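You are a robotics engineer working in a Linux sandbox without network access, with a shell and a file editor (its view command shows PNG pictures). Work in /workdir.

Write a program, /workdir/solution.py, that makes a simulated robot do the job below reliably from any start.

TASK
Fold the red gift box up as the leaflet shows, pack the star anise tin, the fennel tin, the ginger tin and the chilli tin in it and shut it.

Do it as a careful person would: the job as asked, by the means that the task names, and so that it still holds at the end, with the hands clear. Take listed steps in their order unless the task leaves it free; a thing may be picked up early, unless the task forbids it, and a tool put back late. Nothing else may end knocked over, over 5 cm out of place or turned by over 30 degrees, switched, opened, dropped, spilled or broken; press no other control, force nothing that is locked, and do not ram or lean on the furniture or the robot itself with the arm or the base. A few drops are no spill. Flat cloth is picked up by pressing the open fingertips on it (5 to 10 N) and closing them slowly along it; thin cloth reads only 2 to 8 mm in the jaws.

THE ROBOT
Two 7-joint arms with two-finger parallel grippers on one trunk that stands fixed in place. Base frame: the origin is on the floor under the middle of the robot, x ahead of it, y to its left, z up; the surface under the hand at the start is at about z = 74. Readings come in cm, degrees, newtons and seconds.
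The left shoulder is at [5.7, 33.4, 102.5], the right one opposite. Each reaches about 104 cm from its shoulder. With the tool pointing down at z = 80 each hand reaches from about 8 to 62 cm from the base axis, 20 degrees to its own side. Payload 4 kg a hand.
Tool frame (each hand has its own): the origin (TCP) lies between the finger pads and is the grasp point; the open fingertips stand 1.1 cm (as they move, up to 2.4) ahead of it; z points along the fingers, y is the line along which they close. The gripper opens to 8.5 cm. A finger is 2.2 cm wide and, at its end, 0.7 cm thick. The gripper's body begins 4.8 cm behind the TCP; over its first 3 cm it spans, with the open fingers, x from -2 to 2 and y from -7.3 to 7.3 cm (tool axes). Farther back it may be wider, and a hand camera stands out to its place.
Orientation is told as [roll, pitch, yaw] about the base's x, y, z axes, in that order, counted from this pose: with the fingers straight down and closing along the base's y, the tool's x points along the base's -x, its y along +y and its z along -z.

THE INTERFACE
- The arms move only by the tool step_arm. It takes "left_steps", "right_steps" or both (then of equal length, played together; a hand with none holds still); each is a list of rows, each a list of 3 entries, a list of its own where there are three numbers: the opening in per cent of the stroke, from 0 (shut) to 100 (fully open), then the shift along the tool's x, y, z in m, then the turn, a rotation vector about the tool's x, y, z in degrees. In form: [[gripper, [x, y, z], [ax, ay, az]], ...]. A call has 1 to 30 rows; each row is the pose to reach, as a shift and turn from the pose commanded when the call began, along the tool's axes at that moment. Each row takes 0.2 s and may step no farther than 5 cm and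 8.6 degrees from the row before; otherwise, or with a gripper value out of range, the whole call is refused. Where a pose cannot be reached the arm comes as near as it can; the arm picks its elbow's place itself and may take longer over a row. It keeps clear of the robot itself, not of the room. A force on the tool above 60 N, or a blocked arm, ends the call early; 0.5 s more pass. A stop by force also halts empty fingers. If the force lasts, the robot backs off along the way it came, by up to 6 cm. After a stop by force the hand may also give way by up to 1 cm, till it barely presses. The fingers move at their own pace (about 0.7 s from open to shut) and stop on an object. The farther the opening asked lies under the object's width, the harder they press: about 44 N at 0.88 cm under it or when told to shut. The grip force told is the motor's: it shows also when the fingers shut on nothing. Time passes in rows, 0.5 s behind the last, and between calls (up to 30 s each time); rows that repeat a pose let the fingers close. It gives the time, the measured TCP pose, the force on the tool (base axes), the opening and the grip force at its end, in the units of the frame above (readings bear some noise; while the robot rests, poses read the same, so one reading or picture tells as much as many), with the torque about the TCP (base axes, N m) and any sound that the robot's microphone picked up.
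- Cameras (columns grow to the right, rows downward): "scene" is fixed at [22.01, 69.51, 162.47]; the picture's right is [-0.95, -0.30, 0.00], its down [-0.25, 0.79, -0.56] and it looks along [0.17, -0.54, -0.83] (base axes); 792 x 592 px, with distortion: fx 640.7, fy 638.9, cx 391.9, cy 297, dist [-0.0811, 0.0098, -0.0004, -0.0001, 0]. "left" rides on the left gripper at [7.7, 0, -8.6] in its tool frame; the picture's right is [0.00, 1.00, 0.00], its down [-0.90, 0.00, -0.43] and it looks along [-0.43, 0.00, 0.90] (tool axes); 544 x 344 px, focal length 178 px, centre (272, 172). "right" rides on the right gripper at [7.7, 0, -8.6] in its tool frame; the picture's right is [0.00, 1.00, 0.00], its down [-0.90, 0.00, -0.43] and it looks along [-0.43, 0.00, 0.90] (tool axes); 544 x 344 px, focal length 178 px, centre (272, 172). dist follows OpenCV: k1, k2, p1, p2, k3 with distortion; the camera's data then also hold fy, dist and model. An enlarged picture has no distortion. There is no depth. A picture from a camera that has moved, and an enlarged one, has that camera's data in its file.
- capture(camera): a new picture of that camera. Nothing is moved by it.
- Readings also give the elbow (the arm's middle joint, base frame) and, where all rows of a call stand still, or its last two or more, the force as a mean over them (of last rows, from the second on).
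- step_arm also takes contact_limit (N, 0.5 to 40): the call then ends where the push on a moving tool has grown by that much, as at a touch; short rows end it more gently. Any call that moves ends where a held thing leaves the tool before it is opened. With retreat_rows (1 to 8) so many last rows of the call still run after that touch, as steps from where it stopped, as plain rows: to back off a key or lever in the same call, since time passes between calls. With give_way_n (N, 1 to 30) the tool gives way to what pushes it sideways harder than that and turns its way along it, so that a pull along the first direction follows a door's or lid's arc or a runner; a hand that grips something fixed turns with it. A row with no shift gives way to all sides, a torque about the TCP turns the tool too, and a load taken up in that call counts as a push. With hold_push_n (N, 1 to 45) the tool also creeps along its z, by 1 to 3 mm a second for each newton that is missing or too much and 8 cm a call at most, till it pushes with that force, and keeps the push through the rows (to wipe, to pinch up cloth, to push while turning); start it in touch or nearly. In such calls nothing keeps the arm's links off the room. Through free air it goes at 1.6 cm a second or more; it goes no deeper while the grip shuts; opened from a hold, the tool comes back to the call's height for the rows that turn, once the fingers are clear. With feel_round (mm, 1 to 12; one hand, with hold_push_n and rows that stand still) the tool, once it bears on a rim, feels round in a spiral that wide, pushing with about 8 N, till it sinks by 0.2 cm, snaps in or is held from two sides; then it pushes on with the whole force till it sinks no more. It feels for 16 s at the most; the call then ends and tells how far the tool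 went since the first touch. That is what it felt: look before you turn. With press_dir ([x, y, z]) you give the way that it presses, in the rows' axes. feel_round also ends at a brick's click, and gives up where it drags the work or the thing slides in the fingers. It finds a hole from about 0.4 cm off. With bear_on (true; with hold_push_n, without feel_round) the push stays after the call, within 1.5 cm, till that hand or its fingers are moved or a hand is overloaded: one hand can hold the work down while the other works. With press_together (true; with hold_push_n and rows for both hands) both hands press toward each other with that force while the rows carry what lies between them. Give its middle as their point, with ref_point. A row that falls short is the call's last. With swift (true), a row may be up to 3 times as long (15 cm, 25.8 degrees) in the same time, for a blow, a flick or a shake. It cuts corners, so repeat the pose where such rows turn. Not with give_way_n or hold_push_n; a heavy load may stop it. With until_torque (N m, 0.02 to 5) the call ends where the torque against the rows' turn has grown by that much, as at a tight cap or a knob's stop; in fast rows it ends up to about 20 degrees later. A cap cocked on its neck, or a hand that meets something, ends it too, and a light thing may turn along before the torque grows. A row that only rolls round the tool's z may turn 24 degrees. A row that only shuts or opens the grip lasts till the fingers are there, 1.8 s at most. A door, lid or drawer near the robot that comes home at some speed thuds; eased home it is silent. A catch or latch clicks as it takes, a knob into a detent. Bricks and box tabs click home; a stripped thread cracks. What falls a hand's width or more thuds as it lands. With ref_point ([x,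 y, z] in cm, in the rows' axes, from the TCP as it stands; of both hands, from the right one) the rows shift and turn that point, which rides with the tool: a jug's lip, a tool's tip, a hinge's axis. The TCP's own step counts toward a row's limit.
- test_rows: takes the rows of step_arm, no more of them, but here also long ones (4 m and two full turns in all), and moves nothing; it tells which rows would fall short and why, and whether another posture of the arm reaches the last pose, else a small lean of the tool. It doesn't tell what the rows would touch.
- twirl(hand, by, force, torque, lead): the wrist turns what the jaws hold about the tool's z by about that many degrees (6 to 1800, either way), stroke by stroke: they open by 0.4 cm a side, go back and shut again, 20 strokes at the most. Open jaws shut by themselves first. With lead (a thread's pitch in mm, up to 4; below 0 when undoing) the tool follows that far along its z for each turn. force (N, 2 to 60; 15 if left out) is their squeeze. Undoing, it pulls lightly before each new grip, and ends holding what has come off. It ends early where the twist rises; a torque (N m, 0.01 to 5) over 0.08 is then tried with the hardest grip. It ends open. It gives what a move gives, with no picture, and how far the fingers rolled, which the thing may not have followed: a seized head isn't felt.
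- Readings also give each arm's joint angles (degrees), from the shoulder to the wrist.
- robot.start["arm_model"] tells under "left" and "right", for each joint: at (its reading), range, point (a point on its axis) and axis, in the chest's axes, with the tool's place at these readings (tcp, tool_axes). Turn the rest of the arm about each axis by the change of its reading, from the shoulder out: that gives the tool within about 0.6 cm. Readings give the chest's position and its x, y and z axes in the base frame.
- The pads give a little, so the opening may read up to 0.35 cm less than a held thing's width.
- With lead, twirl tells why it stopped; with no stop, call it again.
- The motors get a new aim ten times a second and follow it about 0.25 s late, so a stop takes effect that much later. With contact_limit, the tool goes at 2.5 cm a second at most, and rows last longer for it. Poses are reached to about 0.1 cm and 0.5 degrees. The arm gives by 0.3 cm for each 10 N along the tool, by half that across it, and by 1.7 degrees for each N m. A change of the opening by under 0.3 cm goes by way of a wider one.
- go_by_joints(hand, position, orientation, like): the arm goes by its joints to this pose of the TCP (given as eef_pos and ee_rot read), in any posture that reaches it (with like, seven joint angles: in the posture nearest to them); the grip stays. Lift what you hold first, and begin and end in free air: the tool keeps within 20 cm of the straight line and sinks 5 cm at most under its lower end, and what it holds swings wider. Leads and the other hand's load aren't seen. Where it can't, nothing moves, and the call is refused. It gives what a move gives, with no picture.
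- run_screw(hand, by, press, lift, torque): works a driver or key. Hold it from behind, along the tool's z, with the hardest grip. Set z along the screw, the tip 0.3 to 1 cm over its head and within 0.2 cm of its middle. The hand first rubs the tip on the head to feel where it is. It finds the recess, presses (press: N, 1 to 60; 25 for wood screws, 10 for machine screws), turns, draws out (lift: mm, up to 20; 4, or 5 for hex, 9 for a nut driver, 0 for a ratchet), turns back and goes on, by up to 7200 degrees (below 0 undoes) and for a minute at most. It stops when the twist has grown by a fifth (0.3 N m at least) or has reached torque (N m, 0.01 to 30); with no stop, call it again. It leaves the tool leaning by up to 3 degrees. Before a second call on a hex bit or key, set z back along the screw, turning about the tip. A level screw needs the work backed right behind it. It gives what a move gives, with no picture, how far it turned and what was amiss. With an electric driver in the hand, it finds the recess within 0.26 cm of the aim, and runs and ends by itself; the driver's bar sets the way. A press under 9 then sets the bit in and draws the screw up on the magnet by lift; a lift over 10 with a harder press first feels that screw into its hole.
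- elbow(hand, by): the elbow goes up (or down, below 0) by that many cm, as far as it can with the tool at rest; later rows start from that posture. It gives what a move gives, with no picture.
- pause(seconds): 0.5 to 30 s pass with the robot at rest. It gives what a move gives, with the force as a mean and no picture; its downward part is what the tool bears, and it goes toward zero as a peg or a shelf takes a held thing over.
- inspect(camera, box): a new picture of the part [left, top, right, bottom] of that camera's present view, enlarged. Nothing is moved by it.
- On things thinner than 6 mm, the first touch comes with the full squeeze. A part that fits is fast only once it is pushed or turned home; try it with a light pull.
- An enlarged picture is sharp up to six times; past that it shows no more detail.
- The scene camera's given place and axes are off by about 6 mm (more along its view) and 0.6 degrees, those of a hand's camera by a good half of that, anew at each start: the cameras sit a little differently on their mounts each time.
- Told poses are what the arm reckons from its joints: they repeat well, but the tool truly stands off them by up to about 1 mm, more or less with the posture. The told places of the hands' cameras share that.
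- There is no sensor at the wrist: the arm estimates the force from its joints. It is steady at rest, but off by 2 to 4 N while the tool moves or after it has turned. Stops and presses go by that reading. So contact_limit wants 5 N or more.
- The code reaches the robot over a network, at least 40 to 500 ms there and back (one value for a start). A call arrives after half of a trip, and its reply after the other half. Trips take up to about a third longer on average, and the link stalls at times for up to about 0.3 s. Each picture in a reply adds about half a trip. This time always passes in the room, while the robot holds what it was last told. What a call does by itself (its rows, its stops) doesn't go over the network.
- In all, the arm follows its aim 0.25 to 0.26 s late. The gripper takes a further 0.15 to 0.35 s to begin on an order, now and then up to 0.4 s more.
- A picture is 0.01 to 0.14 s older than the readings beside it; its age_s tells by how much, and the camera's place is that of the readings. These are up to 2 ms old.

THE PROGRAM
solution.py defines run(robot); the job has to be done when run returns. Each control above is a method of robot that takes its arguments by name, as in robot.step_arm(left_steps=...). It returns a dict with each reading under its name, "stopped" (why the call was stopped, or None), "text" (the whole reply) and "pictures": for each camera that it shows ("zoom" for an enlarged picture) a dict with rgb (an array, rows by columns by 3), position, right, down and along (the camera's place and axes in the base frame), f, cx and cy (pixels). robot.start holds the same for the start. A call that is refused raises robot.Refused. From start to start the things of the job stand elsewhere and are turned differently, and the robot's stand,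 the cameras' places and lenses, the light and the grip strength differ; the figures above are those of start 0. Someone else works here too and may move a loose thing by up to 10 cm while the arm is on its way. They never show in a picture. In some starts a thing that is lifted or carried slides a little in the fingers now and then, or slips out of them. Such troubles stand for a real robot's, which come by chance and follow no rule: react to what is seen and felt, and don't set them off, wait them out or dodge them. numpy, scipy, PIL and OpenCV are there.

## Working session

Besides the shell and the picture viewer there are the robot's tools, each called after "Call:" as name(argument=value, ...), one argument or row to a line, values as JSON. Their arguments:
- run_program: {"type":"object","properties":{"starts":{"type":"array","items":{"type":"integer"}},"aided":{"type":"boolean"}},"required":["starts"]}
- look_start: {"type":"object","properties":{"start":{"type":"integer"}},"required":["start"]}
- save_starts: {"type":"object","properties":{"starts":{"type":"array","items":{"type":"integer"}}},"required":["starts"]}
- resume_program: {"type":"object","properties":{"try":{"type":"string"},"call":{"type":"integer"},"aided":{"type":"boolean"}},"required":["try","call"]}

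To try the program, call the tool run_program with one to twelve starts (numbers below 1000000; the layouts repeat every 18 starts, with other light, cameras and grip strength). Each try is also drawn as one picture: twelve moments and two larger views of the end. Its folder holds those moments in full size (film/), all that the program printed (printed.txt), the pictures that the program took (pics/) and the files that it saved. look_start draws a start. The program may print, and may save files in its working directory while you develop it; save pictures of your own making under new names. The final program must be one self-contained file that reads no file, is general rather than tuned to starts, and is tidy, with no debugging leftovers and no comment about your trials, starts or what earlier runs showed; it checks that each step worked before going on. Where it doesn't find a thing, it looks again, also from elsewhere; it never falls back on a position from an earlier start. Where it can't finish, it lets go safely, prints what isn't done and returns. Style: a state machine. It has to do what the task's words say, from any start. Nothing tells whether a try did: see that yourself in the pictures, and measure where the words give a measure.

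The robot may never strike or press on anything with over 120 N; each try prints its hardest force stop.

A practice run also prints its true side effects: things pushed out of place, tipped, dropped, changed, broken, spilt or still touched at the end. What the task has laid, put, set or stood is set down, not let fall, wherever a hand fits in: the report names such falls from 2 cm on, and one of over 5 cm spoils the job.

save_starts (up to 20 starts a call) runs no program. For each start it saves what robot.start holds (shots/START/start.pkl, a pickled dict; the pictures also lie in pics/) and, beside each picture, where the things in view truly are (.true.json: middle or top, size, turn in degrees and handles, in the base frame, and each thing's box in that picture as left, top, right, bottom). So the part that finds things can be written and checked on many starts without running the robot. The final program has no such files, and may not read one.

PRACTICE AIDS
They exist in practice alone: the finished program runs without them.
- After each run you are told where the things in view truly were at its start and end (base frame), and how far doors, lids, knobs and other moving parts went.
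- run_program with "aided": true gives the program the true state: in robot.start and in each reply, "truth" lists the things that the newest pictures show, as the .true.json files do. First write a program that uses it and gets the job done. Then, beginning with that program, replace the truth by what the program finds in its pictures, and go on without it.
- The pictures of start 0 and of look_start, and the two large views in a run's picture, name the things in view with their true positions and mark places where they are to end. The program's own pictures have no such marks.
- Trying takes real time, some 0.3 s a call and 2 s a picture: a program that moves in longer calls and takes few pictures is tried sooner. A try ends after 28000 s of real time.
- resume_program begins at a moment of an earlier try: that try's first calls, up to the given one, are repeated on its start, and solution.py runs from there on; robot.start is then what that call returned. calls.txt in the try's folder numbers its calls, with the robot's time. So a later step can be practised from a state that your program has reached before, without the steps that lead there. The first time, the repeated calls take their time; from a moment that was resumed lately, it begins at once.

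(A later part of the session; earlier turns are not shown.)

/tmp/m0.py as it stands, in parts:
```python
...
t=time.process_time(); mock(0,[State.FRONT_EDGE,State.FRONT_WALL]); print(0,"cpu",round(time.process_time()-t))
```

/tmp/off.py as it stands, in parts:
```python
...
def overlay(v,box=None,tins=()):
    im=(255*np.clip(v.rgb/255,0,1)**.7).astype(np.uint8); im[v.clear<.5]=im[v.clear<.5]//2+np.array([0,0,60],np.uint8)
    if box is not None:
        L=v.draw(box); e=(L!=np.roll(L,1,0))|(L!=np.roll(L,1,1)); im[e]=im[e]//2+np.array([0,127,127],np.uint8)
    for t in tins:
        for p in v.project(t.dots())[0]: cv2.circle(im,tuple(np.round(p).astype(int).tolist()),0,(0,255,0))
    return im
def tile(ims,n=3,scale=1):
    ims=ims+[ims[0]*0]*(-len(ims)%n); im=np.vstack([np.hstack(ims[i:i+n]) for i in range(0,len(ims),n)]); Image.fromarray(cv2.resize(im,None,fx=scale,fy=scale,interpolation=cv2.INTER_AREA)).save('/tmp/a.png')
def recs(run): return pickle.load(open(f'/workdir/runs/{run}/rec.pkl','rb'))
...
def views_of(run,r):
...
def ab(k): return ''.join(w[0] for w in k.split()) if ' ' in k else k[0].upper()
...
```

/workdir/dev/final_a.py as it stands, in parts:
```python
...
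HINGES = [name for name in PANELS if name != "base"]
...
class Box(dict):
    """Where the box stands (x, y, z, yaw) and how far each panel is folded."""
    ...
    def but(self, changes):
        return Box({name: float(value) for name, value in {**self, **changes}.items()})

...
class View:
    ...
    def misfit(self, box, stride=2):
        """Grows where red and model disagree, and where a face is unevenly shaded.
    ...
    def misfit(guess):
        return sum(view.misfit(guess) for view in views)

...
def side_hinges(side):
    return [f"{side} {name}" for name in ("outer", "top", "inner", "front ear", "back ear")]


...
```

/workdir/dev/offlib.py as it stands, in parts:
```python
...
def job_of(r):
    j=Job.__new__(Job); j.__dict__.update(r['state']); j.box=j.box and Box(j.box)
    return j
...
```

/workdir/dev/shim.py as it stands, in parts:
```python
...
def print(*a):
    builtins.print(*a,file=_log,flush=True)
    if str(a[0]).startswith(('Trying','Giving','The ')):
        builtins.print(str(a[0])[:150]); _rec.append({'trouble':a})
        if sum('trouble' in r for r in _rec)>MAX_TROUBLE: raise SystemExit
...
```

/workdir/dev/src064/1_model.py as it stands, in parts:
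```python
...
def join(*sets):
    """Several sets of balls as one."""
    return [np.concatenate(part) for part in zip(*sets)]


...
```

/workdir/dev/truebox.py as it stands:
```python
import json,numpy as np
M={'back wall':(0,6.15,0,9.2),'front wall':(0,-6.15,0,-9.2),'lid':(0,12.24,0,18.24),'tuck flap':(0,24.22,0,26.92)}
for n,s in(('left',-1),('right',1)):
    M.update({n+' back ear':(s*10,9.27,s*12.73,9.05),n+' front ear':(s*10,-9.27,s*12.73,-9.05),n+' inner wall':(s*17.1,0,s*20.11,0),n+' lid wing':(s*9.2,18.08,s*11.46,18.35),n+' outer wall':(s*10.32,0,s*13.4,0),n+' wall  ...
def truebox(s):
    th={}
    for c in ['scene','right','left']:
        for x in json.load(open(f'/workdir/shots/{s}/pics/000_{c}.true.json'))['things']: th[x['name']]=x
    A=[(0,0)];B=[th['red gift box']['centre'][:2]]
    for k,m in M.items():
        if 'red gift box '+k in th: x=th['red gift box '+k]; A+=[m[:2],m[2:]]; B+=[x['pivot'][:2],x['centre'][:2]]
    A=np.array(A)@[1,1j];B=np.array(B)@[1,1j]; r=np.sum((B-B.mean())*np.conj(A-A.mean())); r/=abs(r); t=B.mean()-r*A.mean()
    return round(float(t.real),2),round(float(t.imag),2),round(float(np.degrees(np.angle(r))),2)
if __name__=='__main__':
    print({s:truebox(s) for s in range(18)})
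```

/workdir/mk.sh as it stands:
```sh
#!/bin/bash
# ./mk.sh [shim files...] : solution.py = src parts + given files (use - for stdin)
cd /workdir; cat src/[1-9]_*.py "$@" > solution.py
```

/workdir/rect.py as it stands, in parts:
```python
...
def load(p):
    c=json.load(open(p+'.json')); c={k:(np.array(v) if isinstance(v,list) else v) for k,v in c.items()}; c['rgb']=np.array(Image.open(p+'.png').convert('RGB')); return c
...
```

```bash
cd /workdir && sed -n 1,215p src/5_steps.py
```

```text
# ---------------------------------------------------------------- the steps

def edge_lift(box, flap, length, squeeze, camera, angles):
    """Upright fingers that press on a flap's free edge, carry it up and push it over."""
    axes = tool_axes(-UP, camera)
    return [box.pose(flap.point(angle, length - squeeze, -0.25) + flap.flat * HALF_FINGER, axes)
            for angle in angles]


def over_edge(box, flap, length, camera):
    return edge_lift(box, flap, length, -0.8, camera, [0])[0].shifted(UP * 5)


def ear_pinch(box, side, wall_angle, ear_angle, grasp, opening=0.0):
    """Fingers round a back ear; the grasp is (radius, height, slope, camera sign)."""
    radius, height, slope, camera = grasp
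    ear = ear_flap(side, "back", wall_angle, height)
    wall = wall_flap("back").along(wall_angle)
    axes = tool_axes(-swing(ear.along(ear_angle), wall, slope), camera * wall)
    return box.pose(ear.point(ear_angle, radius, 0), axes, opening)


class Folder(Bench):
    """The steps of the job. Card springs back, so each crease is bent well past its angle."""

    def ease(self, paths):
        """How well the arms can follow their paths and keep clear of each other."""
        arms = self.hands.arms
        poses = {hand: paths.get(hand) or [self.station(hand, self.box)] for hand in HANDS}
        balls = [[join(pose.balls(), arms[hand].balls(arms[hand].posture(pose))) for pose in poses[hand]]
                 for hand in HANDS]
        room = min(gap(left, right) for left, right in product(*balls))
        return min(27 + room, 7 * room + 3,
                   *(arms[hand].ease(pose) for hand in paths for pose in paths[hand]))

    def share_out(self, path_at, v):
        """Choose a hand and a line for a path, and how the other hand holds the card on that line."""
        rated = []
        for hand, u, camera in product(HANDS, (-6, -3.5, 3.5, 6), (V - U, V + U)):
            arm = self.hands.arms[OTHER[hand]]
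            home = unit(self.box.local(arm.points[0]) * (1, 1, 0))
            for toward in (home, V, camera, camera - V):
                holder = self.box.pose(np.array([u, v, 0.5]), leaning(toward, 12, camera))
                rating = min(self.ease({hand: path_at(u), OTHER[hand]: [holder]}), arm.posture(holder)[5] + 10)
                crossing = SIGN[hand] * (path_at(u)[0].place[1] - holder.place[1])
                rated.append((rating - abs(u) / 3 - 3 * max(crossing - 6, 0), hand, u, holder))
        return max(rated, key=first_item)[1:]

    def meet_edge(self, hand, flap, length, camera, squeeze, force=0):
        """Come down beside a flat flap and press on its edge; gives the squeeze it took."""
        def at(squeeze):
            return edge_lift(self.box, flap, length, squeeze, camera, [0])[0]

        self.hands.move(hand, at(-0.8).shifted(UP * 0.7), step=2)
        self.hands.move(hand, at(-0.7), at(squeeze), step=0.3, rest=2)
        while force and squeeze < 1.5:
            missing = force - self.hands.force(hand) @ self.box.axes @ flap.flat
            if missing < 2:
                break
            squeeze += min(0.5, 0.045 * missing)
            self.hands.move(hand, at(squeeze), step=0.2, rest=2)
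        return squeeze

    def front_push(self, u, angles):
        """Fingers that reach below the front wall's lifted edge and push the wall up and over."""
        poses = []
        for angle in angles:
            lean = np.interp(angle, (50, 100), (0, 20))
            contact = wall_flap("front", u).point(angle, np.interp(angle, (35, 60), (5.5, 5)))
            contact[2] = max(contact[2] - np.interp(angle, (45, 70), (1.0, 0)), 0.3)
            poses.append(self.box.pose(contact + swing(-V, -UP, lean) * HALF_FINGER, leaning(-V, lean, -V)))
        return poses

    def lift_front_wall(self):
        """One hand holds the base; the other lifts the wall off the table by its edge and raises it."""
        box, hands = self.box, self.hands
        hand, u, holder = self.share_out(lambda u: self.front_push(u, (0, 60, 100)), 2)
        wall = wall_flap("front", u)
        hover = over_edge(box, wall, WALL, -V)
        self.approach((OTHER[hand], holder.shifted(UP * 5)), (hand, hover))
        self.expected = {"front": 50}
        self.hold(OTHER[hand], holder, 38, brace=5 * V)
        if box["front"] < 9:
            squeeze = self.meet_edge(hand, wall, WALL, -V, 0.4, force=16)
            hands.move(hand, *edge_lift(box, wall, WALL, squeeze, -V, span(3, 50, 4)), rest=2)
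            hands.move(hand, *edge_lift(box, wall, WALL, -0.8, -V, [42]), hover, step=0.6)
        hands.move(hand, hover.shifted(-UP * 4.6), step=1.5)
        hands.move(hand, *self.front_push(u, span(max(box["front"] - 8, 12), 100, 4)), step=0.7, rest=2)
        hands.move(hand, *self.front_push(u, span(100, 45, 7)), hover, hover.shifted(UP * 5), step=1.5)
        hands.move(OTHER[hand], holder.shifted(UP * 10))

    def crease_front_wall(self):
        """Bend the lifted wall far over and keep it there a while, so that it stays upright."""
        box, hands = self.box, self.hands
        hand, u, holder = self.share_out(lambda u: self.front_push(u, (20, 178)), 10.5)
        hover = over_edge(box, wall_flap("front", u), WALL, -V)
        self.approach((OTHER[hand], holder.shifted(UP * 5)), (hand, hover))
        self.expected = {"front": 90, "left front ear": -42, "right front ear": -42}
        self.hold(OTHER[hand], holder, 33, brace=5 * V)
        hands.move(hand, hover.shifted(-UP * 3), *self.front_push(u, span(30, 178, 7)), step=0.7, rest=2)
        self.robot.pause(seconds=15)
        hands.move(hand, *self.front_push(u, span(178, 56, 7)), hover.shifted(UP * 5), step=1.5)
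        hands.move(OTHER[hand], holder.shifted(UP * 10))

    def slide(self, x, y):
        """Pinch the front wall and slide the box to a place where it faces the robot."""
        box, hands = self.box, self.hands
        goal = {"x": x, "y": y, "yaw": box["yaw"] + wrap(FACING - box["yaw"])}

        def footprint(stage):
            dots = stage.dots()
            return dots[dots[:, 2] < TABLE + 1]

        # On the way the card keeps off the far and the right side, where other things stand.
        ends = np.vstack([footprint(box), footprint(box.but(goal))])
        far = max(self.far_limit, footprint(box.but(goal))[:, 0].max())
        stages = [box]
        for share in np.linspace(0, 1, 13):
            stage = box.but({name: box[name] + share * (goal[name] - box[name]) for name in goal})
            stage["x"] -= max(0, footprint(stage)[:, 0].max() - far)
            stage["y"] += max(0, ends[:, 1].min() - footprint(stage)[:, 1].min())
            stages.append(stage)

        def plan(hand, u, camera):
            wall = wall_flap("front", u)
            axes = tool_axes(-wall.along(box["front"]), camera * U)
            path = [stage.pose(wall.point(box["front"], 3.75, 0), axes) for stage in stages]
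            return self.ease({hand: path[::4] + path[-1:]}), hand, path

        _, hand, path = max((plan(*choice) for choice in product(HANDS, (-4, 4), (-1, 1))),
                            key=first_item)
        aside = max(stages, key=lambda stage: SIGN[hand] * stage["y"])
        self.approach((OTHER[hand], self.station(OTHER[hand], aside).shifted(SIGN[hand] * V * 4)),
                      (hand, path[0].opened(4.2).backed(6), path[len(path) // 2]))
        hands.move(hand, path[0].opened(4.2).backed(-0.15), step=1.5)
        self.pinch(hand, "the front wall")
        self.expected = goal
        hands.move(hand, *path, step=0.8, turning=3)
        hands.grip(hand, 4.2)
        hands.move(hand, hands.aim[hand].backed(8))
        self.box = stages[-1]

    def lift_back_ear(self):
        """Stand the left back ear up, so that it makes a handle for the back wall."""
        box, ear = self.box, ear_flap("left", "back", 0, 2.5)
        holder = box.pose(np.array([6, 8.65, 0.6]), leaning(U, 35, -U))
        lift = edge_lift(box, ear, EAR, 0.4, U, span(3, 50, 4))
        bend = edge_lift(box, ear, EAR, 1.5, U, span(56, 94, 7))
        self.approach(("right", holder.shifted(UP * 5)), ("left", over_edge(box, ear, EAR, U)))
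        self.expected = {"left back ear": 45}
        self.hold("right", holder, 35)
        self.meet_edge("left", ear, EAR, U, 0.4)
        self.hands.move("left", *lift, *bend, step=0.7, rest=2)
        away = bend[0].shifted(box.axes @ (-2, 0, 1))
        self.hands.move("left", away, away.shifted(UP * 7), step=1.5)
        self.hands.move("right", holder.shifted(UP * 10))

    def raise_back_wall(self):
        """Pinch the raised ear and roll the back wall, with the lid, up and over by it."""
        box, hands = self.box, self.hands
        first_wall, first_ear = box["back"], max(box["left back ear"], 40)

        def pinch(angle, opening=0.0, radius=2.3):
            ear = np.interp(angle, (first_wall, 90, 160), (first_ear, 0, -35))
            pose = ear_pinch(box, "left", angle, ear, (radius, 2.3, 23, 1), opening)
            return pose.shifted(UP * np.interp(angle, (30, 90), (0, 0.15)))

        holder = box.pose(np.array([20, 0, CARD]), leaning(U, 10, -V))
        self.approach(("right", holder.shifted(UP * 5)), ("left", pinch(first_wall, 3.5, 9), pinch(70)))
        self.expected = {"back": 61, "left back ear": 0, "right back ear": -15, "right wing": 0}
        self.hold("right", holder, 30)
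        hands.move("left", pinch(first_wall, 2.6), step=1)
        self.pinch("left", "the back ear")
        hands.move("left", *map(pinch, span(first_wall, 140, 6)), rest=2)
        hands.move("left", *map(pinch, span(140, 62, 7)))
        hands.grip("left", 2.6)
        hands.move("left", pinch(62, 2.6, 11))
        hands.move("right", holder.shifted(UP * 10))

    def fold_ear(self, side, end):
        """Push an ear in from the side while the other hand holds the far side panel."""
        box, out = self.box, SIGN[side] * U

        def push(angle):
            toward = swing(out, -SIGN[end] * V, np.interp(angle, (90, 150), (0, 70)))
            axes = leaning(toward, np.interp(angle, (40, 110), (62, 18)), -out)
            corners = TIP_CORNERS @ axes.T
            ear = ear_flap(side, end, box[end], np.interp(angle, (40, 110), (2.4, 0.7)))
            along, normal = ear.along(max(angle, 0)), ear.normal(max(angle, 0))
            tip = (ear.point(angle, EAR, 0) - along * np.interp(angle, (0, 90), (1.9, 1.3))
                   - normal * (CARD / 2 + (corners @ normal).max()))
            tip[2] = max(tip[2], 0.6 - corners[:, 2].min())
            return box.pose(tip, axes)

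        name = f"{side} {end} ear"
        first = min(box[name] - 28, 40)
        holder = box.pose(-19 * out + UP * CARD, tool_axes(-UP, -V - U))
        self.approach((OTHER[side], holder.shifted(UP * 5)), (side, push(first).backed(6), push(90)))
        self.expected = {name: 84}
        self.hold(OTHER[side], holder, 25)
        self.hands.move(side, *map(push, span(first, 157, 7.5)), step=2, rest=4)
        self.hands.move(side, *map(push, span(157, 60, 7.5)), push(60).backed(9), step=2)
        self.hands.move(OTHER[side], holder.shifted(UP * 10))

    def side_finger(self, side, contact, lean, roll=0, opening=0.0, thickness=0.75):
        """Fingers that lean outward and touch a point with their innermost corner."""
        out = SIGN[side] * U
        corner = swing(HALF_FINGER, opening / 2 + thickness, roll)
        return self.box.pose(contact + swing(out, -UP, lean) * corner,
                             leaning(out, lean, swing(-U, -V, roll)), opening)

    def fold_side_wall(self, side):
        """Raise the outer wall, roll the inner wall over the ears and click its tabs home."""
        box, hands, helper = self.box, self.hands, OTHER[side]
        out, line = SIGN[side] * U, -0.8 * V
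```

```bash
cd /workdir && python3 - <<'E'
import pickle,glob
for d in sorted(glob.glob('runs/06[0-4]_start*')):
    try: R=pickle.load(open(d+'/rec.pkl','rb'))
    except Exception as e: continue
    out=[];seen={}
    for r in R:
        if r.get('kind')=='step':
            if r['step']=='EAR' : 
                b=r['state']['box']; out.append('est %.0f %.0f F%.0f'%(b['left front ear'],b['right front ear'],b['front'])); break
        if r.get('kind')=='finish' and r['n'] not in seen:
            seen[r['n']]=1; t=r['truth']
            if t.get('front',0)>70: out.append('%.0f/%.0f'%(t.get('left front ear',999),t.get('right front ear',999)))
    print(d[5:],' '.join(out))
E
sed -n 60,200p src/1_model.py
```

```text
060_start0 
060_start10 -42/999 -42/-42 est -42 -42 F93
060_start12 
060_start13 
060_start14 
060_start15 
060_start16 
060_start17 -43/-43 est -43 -42 F94
060_start3 
060_start4 -44/-44 est -43 -43 F93
060_start7 est -43 -40 F94
060_start8 
061_start17 
062_start18 -41/-41 est -41 -40 F92
062_start19 -42/-42 est -41 -40 F93
062_start21 -42/999 est -43 -44 F94
062_start22 -42/-42 est -41 -40 F93
062_start24 
062_start26 -42/999 est -41 -41 F93
062_start29 -43/-43 -43/-43 est -43 -42 F93
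062_start30 -41/999 est -42 -41 F93
062_start31 -42/-42 est -42 -42 F94
062_start32 est -42 -41 F94
062_start33 -42/-42 est -42 -42 F92
062_start34 -42/-42 est -42 -42 F94
063_start24 
063_start31 -43/-43
063_start34 -43/-43
064_start36 -43/-43 est -43 -43 F94
064_start37 -43/-43 est -42 -42 F94
064_start38 est -44 -43 F95
064_start40 -42/999 est -43 -44 F95
064_start41 -41/-41 est -41 -42 F93
064_start42 est -43 -43 F95
064_start43 est -43 -43 F95
064_start45 est -43 -44 F95
064_start46 -42/999 est -42 -41 F94
064_start48 -41/999 est -41 -40 F93
064_start52 -43/-43 est -44 -43 F94
064_start53 -42/-42 -42/-42 est -42 -40 F94
def swing(start, toward, angle):
    """The direction that lies by an angle from one unit vector toward another."""
    return start * np.cos(np.radians(angle)) + toward * np.sin(np.radians(angle))


def wrap(angle):
    return (angle + 180) % 360 - 180


def span(first, last, step):
    """Even values from first to last, no more than a step apart."""
    return np.linspace(first, last, 2 + int(abs(last - first) / step))


def tool_axes(along, camera):
    """Tool axes with the fingers along one direction and the camera toward another."""
    z = unit(along)
    x = unit(camera - z * (camera @ z))
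    return np.stack([x, np.cross(z, x), z], 1)


def leaning(toward, angle, camera):
    """Axes of a downward tool whose wrist leans toward a level direction."""
    return turn(np.cross(UP, toward), angle) @ tool_axes(-UP, camera)


# ------------------------------------------------------------- the gripper

STROKE = 8.5
HALF_FINGER = 1.1
CAMERA_PLACE = np.array([7.7, 0, -8.6])
# The corners of the shut fingers' end, from the middle between the fingertips.
TIP_CORNERS = np.array([(a * HALF_FINGER, b * y, z) for a in (-1, 1) for b in (-1, 1)
                        for y, z in ((0.75, 0), (1.3, -0.6))])


def tip_ahead(opening):
    """How far the fingertips stand ahead of the TCP."""
    return np.interp(opening, np.linspace(0, STROKE, 9),
                     [2.40, 2.42, 2.39, 2.32, 2.20, 2.02, 1.78, 1.48, 1.09])


class Pose(namedtuple("Pose", "place axes opening")):
    """The TCP's place, the tool's axes (as columns) and the opening of the fingers."""

    @classmethod
    def at_tip(cls, tip, axes, opening=0.0):
        return cls(tip - axes[:, 2] * tip_ahead(opening), axes, opening)

    def tip(self):
        return self.place + self.axes[:, 2] * tip_ahead(self.opening)

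    def shifted(self, shift):
        return self._replace(place=self.place + shift)

    def backed(self, distance):
        return self.shifted(-self.axes[:, 2] * distance)

    def opened(self, opening):
        return self._replace(opening=opening)

    def balls(self):
        """Centres and radii of balls that fill the fingers, links, camera and wrist."""
        half, tip = self.opening / 2, tip_ahead(self.opening)
        balls = [(0, 0, -6.8, 2), (0, 0, -11.3, 3.8), (5.8, 0, -15.3, 2.2)]
        balls += [(0, 0, -z, 4.7) for z in range(16, 33, 4)]
        for s in (-1, 1):
            balls += [(7.6, s * 0.6, -9.8, 2.3), (5.8, s * 2.6, -15.3, 2.2), (-4, s, -10, 1.8)]
            for z, radius in ((0.45, 0.45), (1.3, 0.65), (2.3, 0.65), (3.3, 0.65), (4.4, 0.85)):
                balls += [(x, s * (half + radius), tip - z, radius) for x in (-0.6, 0.6)]
            knuckle = (5.5 + half / 6, tip - 8.8 - half / 4)
            for y, z in np.linspace((half + 2.4, tip - 5), knuckle, 4):
                balls.append((0, s * y, z, 0.9))
            for y, z in np.linspace((half + 0.9, tip - 5.2), (2.8, -7), 4):
                balls += [(x, s * y, z, 0.9) for x in (-1.2, 1.2)]
        balls = np.array(balls)
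        return balls[:, :3] @ self.axes.T + self.place, balls[:, 3]


def join(*sets):
    """Several sets of balls as one."""
    return [np.concatenate(part) for part in zip(*sets)]


def gap(balls, others):
    """The least distance between two sets of balls."""
    return (cdist(balls[0], others[0]) - balls[1][:, None] - others[1]).min()


# ----------------------------------------------------------------- the box

CARD = 0.3
WALL = 6.09          # height of the walls
HALF_DEPTH = 6.15    # v of the back wall's hinge
EAR_HINGE = 10.0     # u of the ears' hinges, and of the middle of a finished side wall
EAR = 5.62
SIDE_HINGE = 10.32
SIDE_END = 23.0
WING_HINGE = 9.2
LID = 11.98

Panel = namedtuple("Panel", "parent hinge axis outline")


def cut_blank():
    """The panels of the flat blank, each after the one that it hangs on."""
    def panel(parent, hinge, outline):
        hinge = np.array([*hinge, CARD / 2])
        outline = np.array(outline, np.float32)
        if cv2.contourArea(outline, oriented=True) < 0:
            outline = outline[::-1]
        return Panel(parent, hinge, np.cross(hinge, UP),
                     np.c_[outline, np.full(len(outline), CARD / 2)])

    def both_sides(half):
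        return half + [(-u, v) for u, v in half[::-1]]

    panels = {
        "base": panel(None, (0, 0), both_sides([(10.3, -6.15), (10.3, 6.15)])),
        "front": panel("base", (0, -6.15), both_sides(
            [(10, -6.15), (10, -12.24), (1.1, -12.24), (0.95, -11.7), (0.5, -11.25)])),
        "back": panel("base", (0, 6.15), both_sides([(10, 6.15), (10, 12.24)])),
        "lid": panel("back", (0, 12.24), both_sides([(9.2, 12.24), (9.2, 24.22)])),
        "tuck": panel("lid", (0, 24.22), both_sides(
            [(8.7, 24.22), (8.7, 27.3), (8.4, 28.4), (7.5, 29.3), (6.4, 29.6)])),
    }
    ear = [(10, 6.45), (15.2, 6.45), (15.62, 6.9), (15.62, 10.4), (13.2, 11.75), (10, 11.95)]
    wing = [(9.2, 12.5), (10.6, 12.8), (11.9, 13.8), (13.2, 15.6), (14.33, 17.6), (14.33, 21.7),
            (9.2, 23.5)]
    for side in HANDS:
        for name, parent, outline in (
                ("front ear", "front", [(u, -v) for u, v in ear]),
                ("back ear", "back", ear),
                ("outer", "base", [(10.32, -6.25), (16.43, -6.25), (16.43, 6.25), (10.32, 6.25)]),
                ("top", side + " outer", [(16.43, -5.88), (17.1, -5.85), (17.1, 5.85), (16.43, 5.88)]),
                ("inner", side + " top", [(17.1, -5.85), (23, -5.55), (23, 5.55), (17.1, 5.85)]),
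                ("wing", "lid", wing)):
            outline = [(SIGN[side] * u, v) for u, v in outline]
            panels[f"{side} {name}"] = panel(parent, (outline[0][0], 0), outline)
    return panels
```

```bash
cd /workdir && echo "STOP_AFTER='SIDE_WALL'" | ./mk.sh dev/shim.py - && tail -2 solution.py
```

```text
    finally: print('END',_ts(),_tins(),'real',round(time.time()-t0),'cpu',round(time.process_time())); pickle.dump(_rec,open('rec.pkl','wb'))
STOP_AFTER='SIDE_WALL'
```

Call:
run_program(
  starts=[111,116],
  aided=true,
)

```text
start 111: the program ran to its end; ended at 488 s after 179 calls; force stops 0; side effects: none; picture: runs/068_start111/film.png
truly, at the start (base frame, cm): red gift box middle [47.7, 26.7, 74.1], turned 35.0 degrees; star anise tin middle [42.5, -29.5, 76.0], turned -118.0 degrees; red gift box inside top [47.5, 27.0, 74.3], turned 35.0 degrees; fennel tin middle [42.1, -21.7, 76.0], turned -93.0 degrees; ginger tin middle [34.7, -29.8, 76.0], turned -68.0 degrees; chilli tin middle [34.4, -22.0, 76.0], turned -43.0 degrees; red t-shirt middle [63.8, -28.2, 78.8], its own corners (two of the hem, then the upper outer ends) [[73.2, -27.4, 74.7], [62.8, -30.1, 74.6], [71.9, -15.3, 75.6], [70.7, -34.2, 74.5]], the middle of its top edge [52.8, -25.0, 74.9], 12% lying open; red gift box front wall middle [53.0, 19.2, 74.1], turned to 0.0 degrees (shut 90.0, open 0.0); red gift box left front ear middle [42.5, 12.0, 74.1], turned to -0.0 degrees (shut 90.0, open 0.0); red gift box left outer wall middle [36.7, 19.0, 74.1], turned to 0.0 degrees (shut 90.0, open 0.0); red gift box right front ear middle [63.3, 26.6, 74.1], turned to -0.0 degrees (shut 90.0, open 0.0); red gift box back wall middle [42.4, 34.2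, 74.1], turned to -0.0 degrees (shut 90.0, open 0.0); red gift box right outer wall middle [58.7, 34.4, 74.1], turned to 0.0 degrees (shut 90.0, open 0.0); red gift box left wall top middle [34.0, 17.1, 74.1], turned to 0.0 degrees (shut 90.0, open 0.0); spice tray middle [38.4, -25.8, 74.6], turned -88.0 degrees; red gift box left back ear middle [32.1, 26.8, 74.1], turned to 0.0 degrees (shut 90.0, open 0.0)
truly, at the end (base frame, cm): red gift box middle [43.1, 28.2, 74.2], turned -89.0 degrees; red gift box inside top [43.5, 28.2, 74.3], turned -89.0 degrees; fennel tin middle [42.1, -21.7, 76.0], turned -93.0 degrees; ginger tin middle [34.7, -29.8, 76.0], turned -68.0 degrees; chilli tin middle [34.4, -22.0, 76.0], turned -43.0 degrees; red gift box left lid wing middle [54.5, 39.8, 85.1], turned to 0.3 degrees (shut 90.0, open 0.0); red gift box right lid wing middle [54.7, 16.8, 85.1], turned to 0.2 degrees (shut 90.0, open 0.0); red gift box left front ear middle [34.9, 40.1, 77.0], turned to -41.7 degrees (shut 90.0, open 0.0); red gift box left back ear middle [48.0, 38.4, 78.0], turned to 86.3 degrees (shut 90.0, open 0.0); red gift box right front ear middle [39.7, 17.7, 77.1], turned to 79.8 degrees (shut 90.0, open 0.0); red gift box left inner wall middle [42.9, 48.3, 74.2], turned to 0.7 degrees (shut 90.0, open 0.0); red gift box left wall top middle [42.9, 45.0, 74.2], turned to -0.7 degrees (shut 90.0, open 0.0); red gift box right back ear middle [48.2, 18.0, 78.0], turned to 84.5 degrees (shut 90.0, open 0.0); red gift box left outer wall middle [42.9, 41.6, 74.2], turned to 0.0 degrees (shut 90.0, open 0.0); red gift box right inner wall middle [43.3, 8.1, 74.2], turned to 0.5 degrees (shut 90.0, open 0.0); red gift box right wall top middle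 [43.3, 11.4, 74.2], turned to 0.6 degrees (shut 90.0, open 0.0)
truly, parts that move: red gift box front wall turns from 90 (shut) to 0 (open) degrees: 0 at the start, 0 to 161.1 on the way, 89 at the end; red gift box left front ear turns from 90 (shut) to 0 (open) degrees: -0 at the start, -73.8 to -0 on the way, -41.7 at the end; red gift box left outer wall turns from 90 (shut) to 0 (open) degrees: 0 at the start, 0 to 0.2 on the way, 0 at the end; red gift box right front ear turns from 90 (shut) to 0 (open) degrees: -0 at the start, -73.8 to 149.9 on the way, 79.8 at the end; red gift box back wall turns from 90 (shut) to 0 (open) degrees: -0 at the start, -0.1 to 66.4 on the way, 63.8 at the end; red gift box right outer wall turns from 90 (shut) to 0 (open) degrees: 0 at the start, 0 to 0.5 on the way, 0 at the end; red gift box left wall top turns from 90 (shut) to 0 (open) degrees: 0 at the start, -0.7 to 0 on the way, -0.7 at the end; red gift box left back ear turns from 90 (shut) to 0 (open) degrees: 0 at the start, -24.6 to 155.6 on the way, 86.3 at the end

start 116: the program ran to its end; ended at 631 s after 226 calls; force stops 0; side effects: none; picture: runs/068_start116/film.png
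truly, at the start (base frame, cm): red gift box middle [49.9, 16.7, 74.1], turned 27.0 degrees; star anise tin middle [38.6, -21.4, 76.0], turned 22.0 degrees; red gift box inside top [49.7, 17.1, 74.3], turned 27.0 degrees; fennel tin middle [33.8, -27.5, 76.0], turned 47.0 degrees; ginger tin middle [44.7, -26.2, 76.0], turned 72.0 degrees; chilli tin middle [39.9, -32.3, 76.0], turned 97.0 degrees; red gift box front wall middle [54.0, 8.5, 74.1], turned to 0.0 degrees (shut 90.0, open 0.0); red gift box back wall middle [45.7, 24.9, 74.1], turned to -0.0 degrees (shut 90.0, open 0.0); red gift box right outer wall middle [61.9, 22.8, 74.1], turned to 0.0 degrees (shut 90.0, open 0.0); red gift box right front ear middle [65.3, 14.4, 74.1], turned to -0.0 degrees (shut 90.0, open 0.0); red gift box left outer wall middle [37.9, 10.7, 74.1], turned to 0.0 degrees (shut 90.0, open 0.0); red gift box left front ear middle [42.6, 2.9, 74.1], turned to -0.0 degrees (shut 90.0, open 0.0); red gift box right wall top middle [64.9, 24.3, 74.1], turned to 0.0 degrees (shut 90.0, open 0.0); red gift box right back ear middle [57.2, 30.5, 74.1], turned to 0.0 degrees (shut 90.0, open 0.0); red gift box left wall top middle [34.9, 9.2, 74.1], turned to 0.0 degrees (shut 90.0, open 0.0); red gift box left back ear middle [34.4, 19.1, 74.1], turned to 0.0 degrees (shut 90.0, open 0.0)
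truly, at the end (base frame, cm): red gift box middle [43.3, 28.0, 74.2], turned -89.0 degrees; star anise tin middle [38.6, -21.4, 76.0], turned 22.0 degrees; red gift box inside top [43.7, 28.0, 74.3], turned -89.0 degrees; fennel tin middle [33.8, -27.5, 76.0], turned 47.0 degrees; ginger tin middle [44.7, -26.2, 76.0], turned 72.0 degrees; chilli tin middle [39.9, -32.3, 76.0], turned 97.0 degrees; red gift box left lid wing middle [54.8, 39.7, 85.0], turned to 0.3 degrees (shut 90.0, open 0.0); red gift box right lid wing middle [55.2, 16.7, 85.0], turned to 0.5 degrees (shut 90.0, open 0.0); red gift box left front ear middle [35.0, 39.9, 77.0], turned to -41.8 degrees (shut 90.0, open 0.0); red gift box left back ear middle [48.2, 38.4, 78.0], turned to 83.8 degrees (shut 90.0, open 0.0); red gift box right front ear middle [40.0, 17.6, 77.1], turned to 82.9 degrees (shut 90.0, open 0.0); red gift box left inner wall middle [42.9, 48.1, 74.2], turned to 0.7 degrees (shut 90.0, open 0.0); red gift box left wall top middle [43.0, 44.8, 74.2], turned to -0.7 degrees (shut 90.0, open 0.0); red gift box right back ear middle [48.5, 17.8, 78.0], turned to 84.3 degrees (shut 90.0, open 0.0); red gift box left outer wall middle [43.0, 41.4, 74.2], turned to 0.1 degrees (shut 90.0, open 0.0); red gift box right inner wall middle [43.6, 7.9, 74.3], turned to 0.6 degrees (shut 90.0, open 0.0)
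truly, parts that move: red gift box front wall turns from 90 (shut) to 0 (open) degrees: 0 at the start, 0 to 161.1 on the way, 89 at the end; red gift box back wall turns from 90 (shut) to 0 (open) degrees: -0 at the start, -0.1 to 65.3 on the way, 62.7 at the end; red gift box right outer wall turns from 90 (shut) to 0 (open) degrees: 0 at the start, -0.1 to 0.2 on the way, 0 at the end; red gift box right front ear turns from 90 (shut) to 0 (open) degrees: -0 at the start, -73.9 to 155 on the way, 82.9 at the end; red gift box left outer wall turns from 90 (shut) to 0 (open) degrees: 0 at the start, 0 to 0.1 on the way, 0.1 at the end; red gift box left front ear turns from 90 (shut) to 0 (open) degrees: -0 at the start, -73.9 to -0 on the way, -41.8 at the end; red gift box right wall top turns from 90 (shut) to 0 (open) degrees: 0 at the start, -0.6 to 1.2 on the way, 1.2 at the end; red gift box right back ear turns from 90 (shut) to 0 (open) degrees: 0 at the start, -5.4 to 154.4 on the way, 84.3 at the end
```

```bash
cd /workdir && for s in 111 116; do grep -E "^STEP|finish|Trying" runs/068_start$s/log.txt | cut -c1-190; echo; done; cat off.sh; cat dev/off*.py 2>/dev/null | cut -c1-220 | head -40
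```

```text
STEP SURVEY call 0 t 0.0
STEP FRONT_EDGE call 28 t 77.8
  finish 53 share 0.77 miss 181/144828 err [-0.01 -0.05  0.44]  | F=48 x=47.7 y=26.7 yaw=34.8 
STEP FRONT_WALL call 53 t 144.4
  finish 71 share 0.78 miss 207/132723 err [ 0.06 -0.04  0.63] lfe:99/-42 | F=96 lfe=-42 x=47.7 y=26.7 yaw=34.8 
STEP SLIDE 38 28 call 71 t 212.7
  finish 86 share 0.77 miss 241/92051 err [ 0.06 -0.07  0.41] lfe:98/-42 | lfe=-42 rfe=-42 x=38.1 y=28.0 yaw=-90.0 
STEP HANDLE call 86 t 257.7
  finish 103 share 0.76 miss 248/91250 err [ 0.03 -0.09  0.42] lfe:98/-42 | lfe=-42 lbe=47 rfe=-42 x=38.2 y=28.1 yaw=-90.0 
STEP BACK_WALL call 103 t 299.8
  finish 121 share 0.83 miss 151/87180 err [ 0.12 -0.06  0.45] lfe:98/-42 | lfe=-42 lbe=5 rfe=-42 x=38.2 y=28.1 yaw=-90.0 
  finish 121 share 0.82 miss 151/87566 err [ 0.12 -0.06  0.44] lfe:98/-42 | lfe=-42 lbe=5 rfe=-42 x=38.2 y=28.1 yaw=-90.0 
STEP SLIDE 43 28 call 121 t 344.9
  finish 134 share 0.81 miss 142/84789 err [ 0.06 -0.12  0.54] lfe:98/-42 | lfe=-42 lbe=5 rfe=-42 x=43.0 y=28.2 yaw=-90.0 
  finish 134 share 0.82 miss 142/84630 err [ 0.06 -0.12  0.54] lfe:98/-42 | lfe=-42 lbe=5 rfe=-42 x=43.0 y=28.2 yaw=-90.0 
STEP EAR left back call 134 t 374.5
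  finish 150 share 0.82 miss 148/83358 err [ 0.08 -0.13  0.1 ] lfe:97/-42 | lfe=-42 lbe=86 rfe=-42 x=43.0 y=28.2 yaw=-89.5 
STEP EAR right front call 150 t 416.8
  finish 165 share 0.84 miss 95/79517 err [ 0.07 -0.11  0.27] lfe:97/-42 | lfe=-42 lbe=86 rfe=80 x=43.1 y=28.2 yaw=-89.4 
STEP EAR right back call 165 t 454.5
  finish 179 share 0.78 miss 90/79024 err [ 0.04 -0.12  0.32] lfe:97/-42 | lfe=-42 lbe=86 rfe=80 rbe=84 x=43.1 y=28.2 yaw=-89.4 
STEP SIDE_WALL right call 179 t 487.8

STEP SURVEY call 0 t 0.0
STEP FRONT_EDGE call 27 t 76.7
  finish 51 share 0.79 miss 153/137391 err [-0.06  0.17 -0.09]  | x=49.8 y=16.7 yaw=26.8 
  finish 51 share 0.79 miss 153/137465 err [-0.06  0.17 -0.09]  | x=49.8 y=16.7 yaw=26.8 
STEP FRONT_EDGE call 51 t 146.3
  finish 75 share 0.83 miss 163/139460 err [-0.05  0.07 -0.12]  | x=49.7 y=16.8 yaw=26.8 
  finish 75 share 0.83 miss 163/139495 err [-0.05  0.07 -0.12]  | x=49.7 y=16.8 yaw=26.8 
STEP FRONT_EDGE call 75 t 214.1
  finish 99 share 0.81 miss 168/138722 err [-0.    0.12 -0.14]  | F=49 x=49.6 y=16.8 yaw=26.8 
STEP FRONT_WALL call 99 t 282.2
  finish 116 share 0.81 miss 156/129287 err [-0.04  0.15  0.09] lfe:100/-42 | F=96 lfe=-42 x=49.7 y=16.9 yaw=26.8 
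STEP SLIDE 40 28 call 116 t 348.5
  finish 132 share 0.76 miss 259/97012 err [ 0.    0.12 -0.06] lfe:100/-42 | lfe=-42 rfe=-42 x=40.1 y=28.1 yaw=-90.0 
  finish 132 share 0.75 miss 259/96993 err [ 0.    0.12 -0.06] lfe:100/-42 | lfe=-42 rfe=-42 x=40.1 y=28.1 yaw=-90.0 
STEP HANDLE call 132 t 394.7
  finish 149 share 0.75 miss 266/97995 err [ 0.    0.1  -0.04] lfe:100/-42 | lfe=-42 lbe=47 rfe=-42 x=40.2 y=28.2 yaw=-90.0 
STEP BACK_WALL call 149 t 438.1
  finish 167 share 0.84 miss 169/91875 err [0.03 0.03 0.17] lfe:100/-42 | lfe=-42 rfe=-42 x=40.2 y=28.4 yaw=-90.0 
STEP SLIDE 43 28 call 167 t 485.4
  finish 180 share 0.85 miss 161/92472 err [0.01 0.03 0.21] lfe:100/-42 | lfe=-42 lbe=5 rfe=-42 x=43.0 y=28.0 yaw=-90.0 
STEP EAR left back call 180 t 514.6
  finish 196 share 0.83 miss 168/89427 err [-0.    0.05  0.22] lfe:99/-42 | lfe=-42 lbe=84 rfe=-42 x=43.0 y=28.0 yaw=-90.0 
STEP EAR right front call 196 t 558.2
  finish 211 share 0.85 miss 96/85128 err [-0.04  0.07 -0.23] lfe:99/-42 | lfe=-42 lbe=84 rfe=83 x=43.3 y=28.0 yaw=-88.9 
  finish 211 share 0.85 miss 96/85446 err [-0.04  0.07 -0.23] lfe:99/-42 | lfe=-42 lbe=84 rfe=83 x=43.3 y=28.0 yaw=-88.9 
STEP EAR right back call 211 t 597.1
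  finish 226 share 0.85 miss 45/85756 err [-0.05  0.08 -0.19] lfe:99/-42 | lfe=-42 lbe=84 rfe=83 rbe=84 x=43.3 y=28.0 yaw=-88.9 
STEP SIDE_WALL right call 226 t 630.8

#!/bin/bash
cd /workdir; cat src/[1-9]_*.py dev/offlib.py "$@" - > /tmp/off.py; python3 /tmp/off.py
import sys,json,glob,pickle,time; sys.path[:0]=['/workdir','/workdir/dev']
from rect import load
from truebox import truebox
from PIL import Image
np.set_printoptions(precision=2,suppress=True,linewidth=200)
def own(pic,opening):
    z=.9026*np.array(pic['along'])-.4305*np.array(pic['down']); y=np.array(pic['right']); R=np.stack([np.cross(y,z),y,z],1)
    return Pose(pic['position']-R@CAMERA_PLACE,R,opening)
def overlay(v,box=None,tins=()):
    im=(255*np.clip(v.rgb/255,0,1)**.7).astype(np.uint8); im[v.clear<.5]=im[v.clear<.5]//2+np.array([0,0,60],np.uint8)
    if box is not None:
        L=v.draw(box); e=(L!=np.roll(L,1,0))|(L!=np.roll(L,1,1)); im[e]=im[e]//2+np.array([0,127,127],np.uint8)
    for t in tins:
        for p in v.project(t.dots())[0]: cv2.circle(im,tuple(np.round(p).astype(int).tolist()),0,(0,255,0))
    return im
def tile(ims,n=3,scale=1):
    ims=ims+[ims[0]*0]*(-len(ims)%n); im=np.vstack([np.hstack(ims[i:i+n]) for i in range(0,len(ims),n)]); Image.fromarray(cv2.resize(im,None,fx=scale,fy=scale,interpolation=cv2.INTER_AREA)).save('/tmp/a.png')
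def recs(run): return pickle.load(open(f'/workdir/runs/{run}/rec.pkl','rb'))
_pj={}
def views_of(run,r):
    if run not in _pj:
        fs=sorted((f for f in glob.glob(f'/workdir/runs/{run}/pics/*.png') if '/000_' not in f),key=lambda f:int(f.split('/')[-1].split('_')[0]))
        ns=[int(l.split()[0]) for l in open(f'/workdir/runs/{run}/calls.txt') if l.split()[-1] in('capture','inspect')]
        _pj[run]=dict(zip(ns[::-1],fs[::-1]))
    M={h:np.array(m) for h,m in r['state']['mounts'].items()}; out=[]
    for m in r['views']:
        p=load(_pj[run][m['n']][:-4]); assert np.abs(np.array(p['position'])-m['place']).max()<.1
        out.append(View(p,M[m['hand']],map(np.concatenate,zip(*(Pose(*q).balls() for q in m['poses'])))))
    return out
def job_of(r):
    j=Job.__new__(Job); j.__dict__.update(r['state']); j.box=j.box and Box(j.box)
    return j
def ab(k): return ''.join(w[0] for w in k.split()) if ' ' in k else k[0].upper()
def errs(b,t,thr=2.5): return str(np.array([b[k]-t.get(k,np.nan) for k in PLACE]))+' '+' '.join(f'{ab(k)}:{b[k]:.0f}/{t[k]:.0f}' for k in HINGES if k in t and abs(b[k]-t[k])>thr)
```

```bash
cd /workdir && ./off.sh <<'E'
ims=[]
for run,ns in(('068_start111',(71,134)),):
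    for n in ns:
        r=[r for r in recs(run) if r.get('kind')=='finish' and r['n']==n][0]
        vs=views_of(run,r); b=Box(r['got'])
        ims+=[cv2.resize(overlay(v,b),(640,440)) for v in vs]
        print(run,n,[(a,[round(v.misfit(b.but({'left front ear':a}))-v.misfit(b)) for v in vs]) for a in(-50,-42,-30,0,40,80,90,100,120)])
        print({ab(k):round(b[k]) for k in HINGES})
tile(ims,2)
E
```

```text
068_start111 71 [(-50, [-24, 94]), (-42, [-32, 24]), (-30, [35, 22]), (0, [158, -28]), (40, [107, -19]), (80, [21, 3]), (90, [6, 6]), (100, [-4, 2]), (120, [-2, -7])]
{'F': 96, 'B': 0, 'L': 0, 'T': 0, 'lfe': 99, 'lbe': 0, 'lo': 0, 'lt': 0, 'li': 0, 'lw': 0, 'rfe': -40, 'rbe': 0, 'ro': 0, 'rt': 0, 'ri': 0, 'rw': 0}
068_start111 134 [(-50, [14, -51]), (-42, [-46, -105]), (-30, [20, -108]), (0, [9, -8]), (40, [10, 9]), (80, [1, 3]), (90, [4, -2]), (100, [-1, 3]), (120, [-1, 11])]
{'F': 93, 'B': 61, 'L': 0, 'T': 0, 'lfe': 98, 'lbe': 5, 'lo': 0, 'lt': 0, 'li': 0, 'lw': 0, 'rfe': -42, 'rbe': 0, 'ro': 0, 'rt': 0, 'ri': 0, 'rw': 0}
```

View /tmp/a.png

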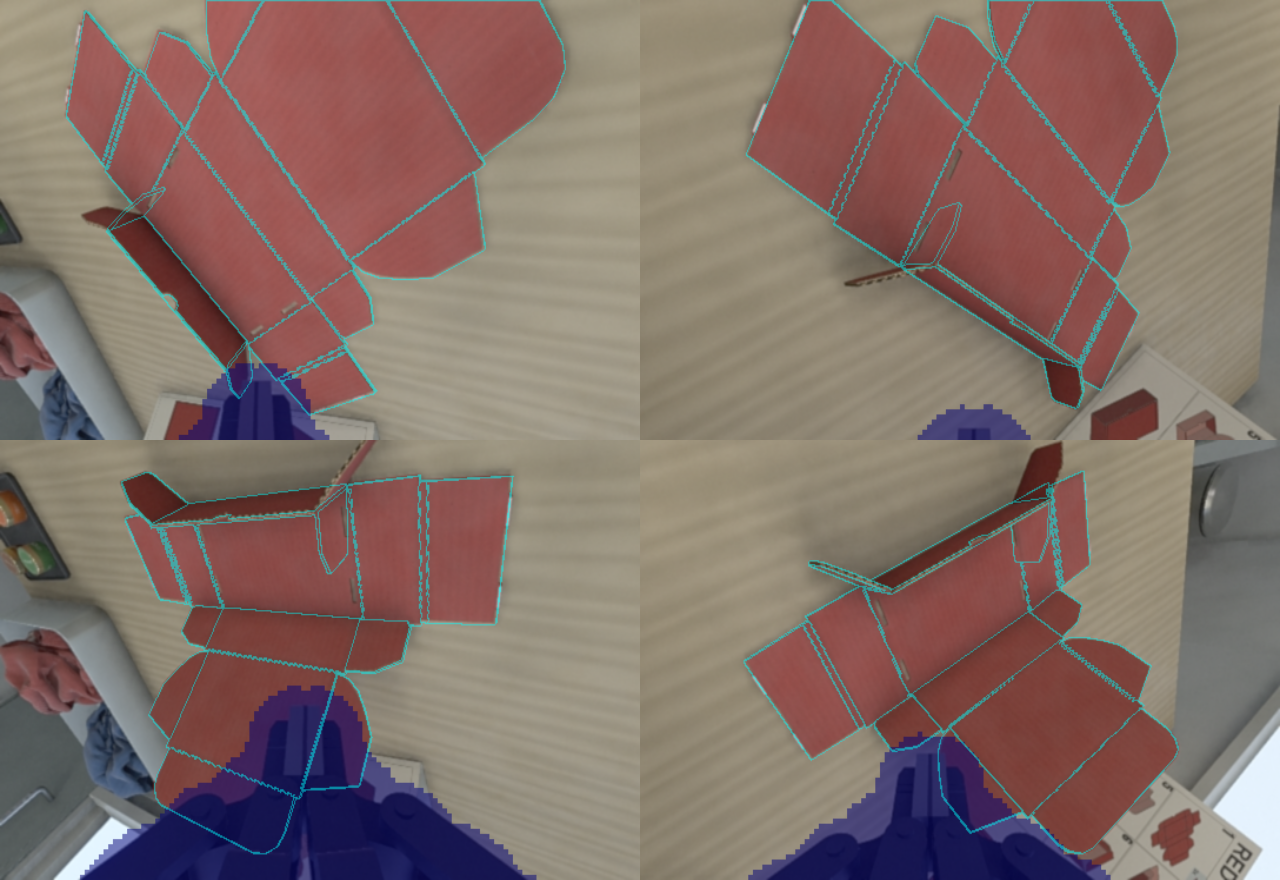

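```bash
cd /workdir && cat > dev/margins.py <<'E'
run=sys.argv[1]; seen=set(); out=[]
LEAF=[k for k in HINGES if 'ear' in k or 'wing' in k or k=='tuck']
step=None
for r in recs(run):
    if r.get('kind')=='step': step=r['step']+''.join(str(a)[0] for a in r['args'] if isinstance(a,str))
    if r.get('kind')=='finish' and r['n'] not in seen:
        seen.add(r['n']); j=job_of(r); vs=views_of(run,r); b=Box(r['got'])
        fixed=[k for s in j.locked for k in side_hinges(s)]
        m=lambda b:sum(v.misfit(b) for v in vs); m0=m(b)
        for k in LEAF:
            if k in fixed: continue
            A=[a for a in b[k]+np.arange(-189,190,7) if -60<a<135 and abs(a-b[k])>10]
            g=[m0-m(b.but({k:a})) for a in A]; i=int(np.argmax(g))
            out.append((run,r['n'],step,ab(k),b[k],r['truth'].get(k),A[i],g[i]))
pickle.dump(out,open(f'/tmp/marg_{run}.pkl','wb'))
E
cat src/[1-9]_*.py dev/offlib.py dev/margins.py > /tmp/marg.py; nproc; rm -f /tmp/marg_*.pkl; time (ls runs | grep -E '^06[48]_' | OMP_NUM_THREADS=1 xargs -P 8 -n1 python3 /tmp/marg.py); python3 - <<'E'
import pickle,glob
R=sum((pickle.load(open(f,'rb')) for f in glob.glob('/tmp/marg_*.pkl')),[])
R.sort(key=lambda r:-r[-1])
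for r in R[:45]: print(r[0],r[1],r[2],r[3],round(r[4]),r[5],round(r[6]),round(r[7]))
print(len(R))
E
```

```text
2
068_start111 103 HANDLE lfe 98 -41.8 -42 265
068_start116 149 HANDLE lfe 100 -41.9 -40 254
068_start116 132 SLIDE lfe 100 -41.9 -40 254
068_start111 86 SLIDE lfe 98 -41.8 -42 250
068_start116 211 EARrf lfe 99 -41.8 -41 218
068_start116 226 EARrb lfe 99 -41.8 -41 200
068_start116 196 EARlb lfe 99 -41.8 -41 198
068_start111 165 EARrf lfe 97 -41.7 -43 180
068_start111 121 BACK_WALL lfe 98 -41.8 -42 172
068_start111 150 EARlb lfe 97 -41.7 -43 169
068_start116 167 BACK_WALL lfe 100 -41.9 -40 159
068_start116 180 SLIDE lfe 100 -41.9 -40 156
068_start111 179 EARrb lfe 97 -41.7 -43 152
068_start111 134 SLIDE lfe 98 -41.8 -42 146
064_start42 318 WINGr rw 58 88.8 86 72
064_start46 433 LID T 104 None 132 56
064_start38 437 LID T 104 None 132 42
064_start36 438 LID T 104 None 132 29
064_start40 445 LID T 104 None 132 26
064_start52 440 LID lw 92 90.8 78 23
068_start111 71 FRONT_WALL lfe 99 -41.8 -41 13
064_start53 149 EARlf lw 0 0.5 98 11
064_start40 445 LID lw 93 91.7 79 9
064_start43 443 LID lw 92 91.3 78 8
068_start116 116 FRONT_WALL lfe 100 -41.9 128 8
064_start46 433 LID rw 88 89.0 109 8
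064_start52 148 EARlf lw 0 0.3 105 8
064_start37 453 LID rw 89 89.4 117 7
064_start41 445 LID lw 91 89.2 77 7
064_start46 433 LID lw 92 90.9 78 6
064_start42 461 LID lw 92 91.7 134 6
068_start116 211 EARrf lw 0 0.3 98 6
064_start43 443 LID rw 90 90.8 104 5
064_start42 461 LID rw 94 94.7 80 5
064_start52 440 LID T 132 None 104 4
064_start52 440 LID rw 92 92.5 78 4
064_start52 164 EARlb lw 0 0.3 98 4
068_start116 226 EARrb lw 0 0.3 98 4
064_start37 146 EARlf lw 0 0.7 98 3
064_start36 438 LID lw 91 90.7 77 2
064_start41 183 EARrf lw 0 0.4 98 2
064_start53 180 EARrf lw 0 0.5 98 1
064_start38 437 LID lw 90 89.1 125 1
064_start53 149 EARlf T 0 None -14 1
064_start43 149 EARlf lw 0 0.3 105 0
1406
real	3m31.831s
user	6m56.407s
sys	0m1.678s
```

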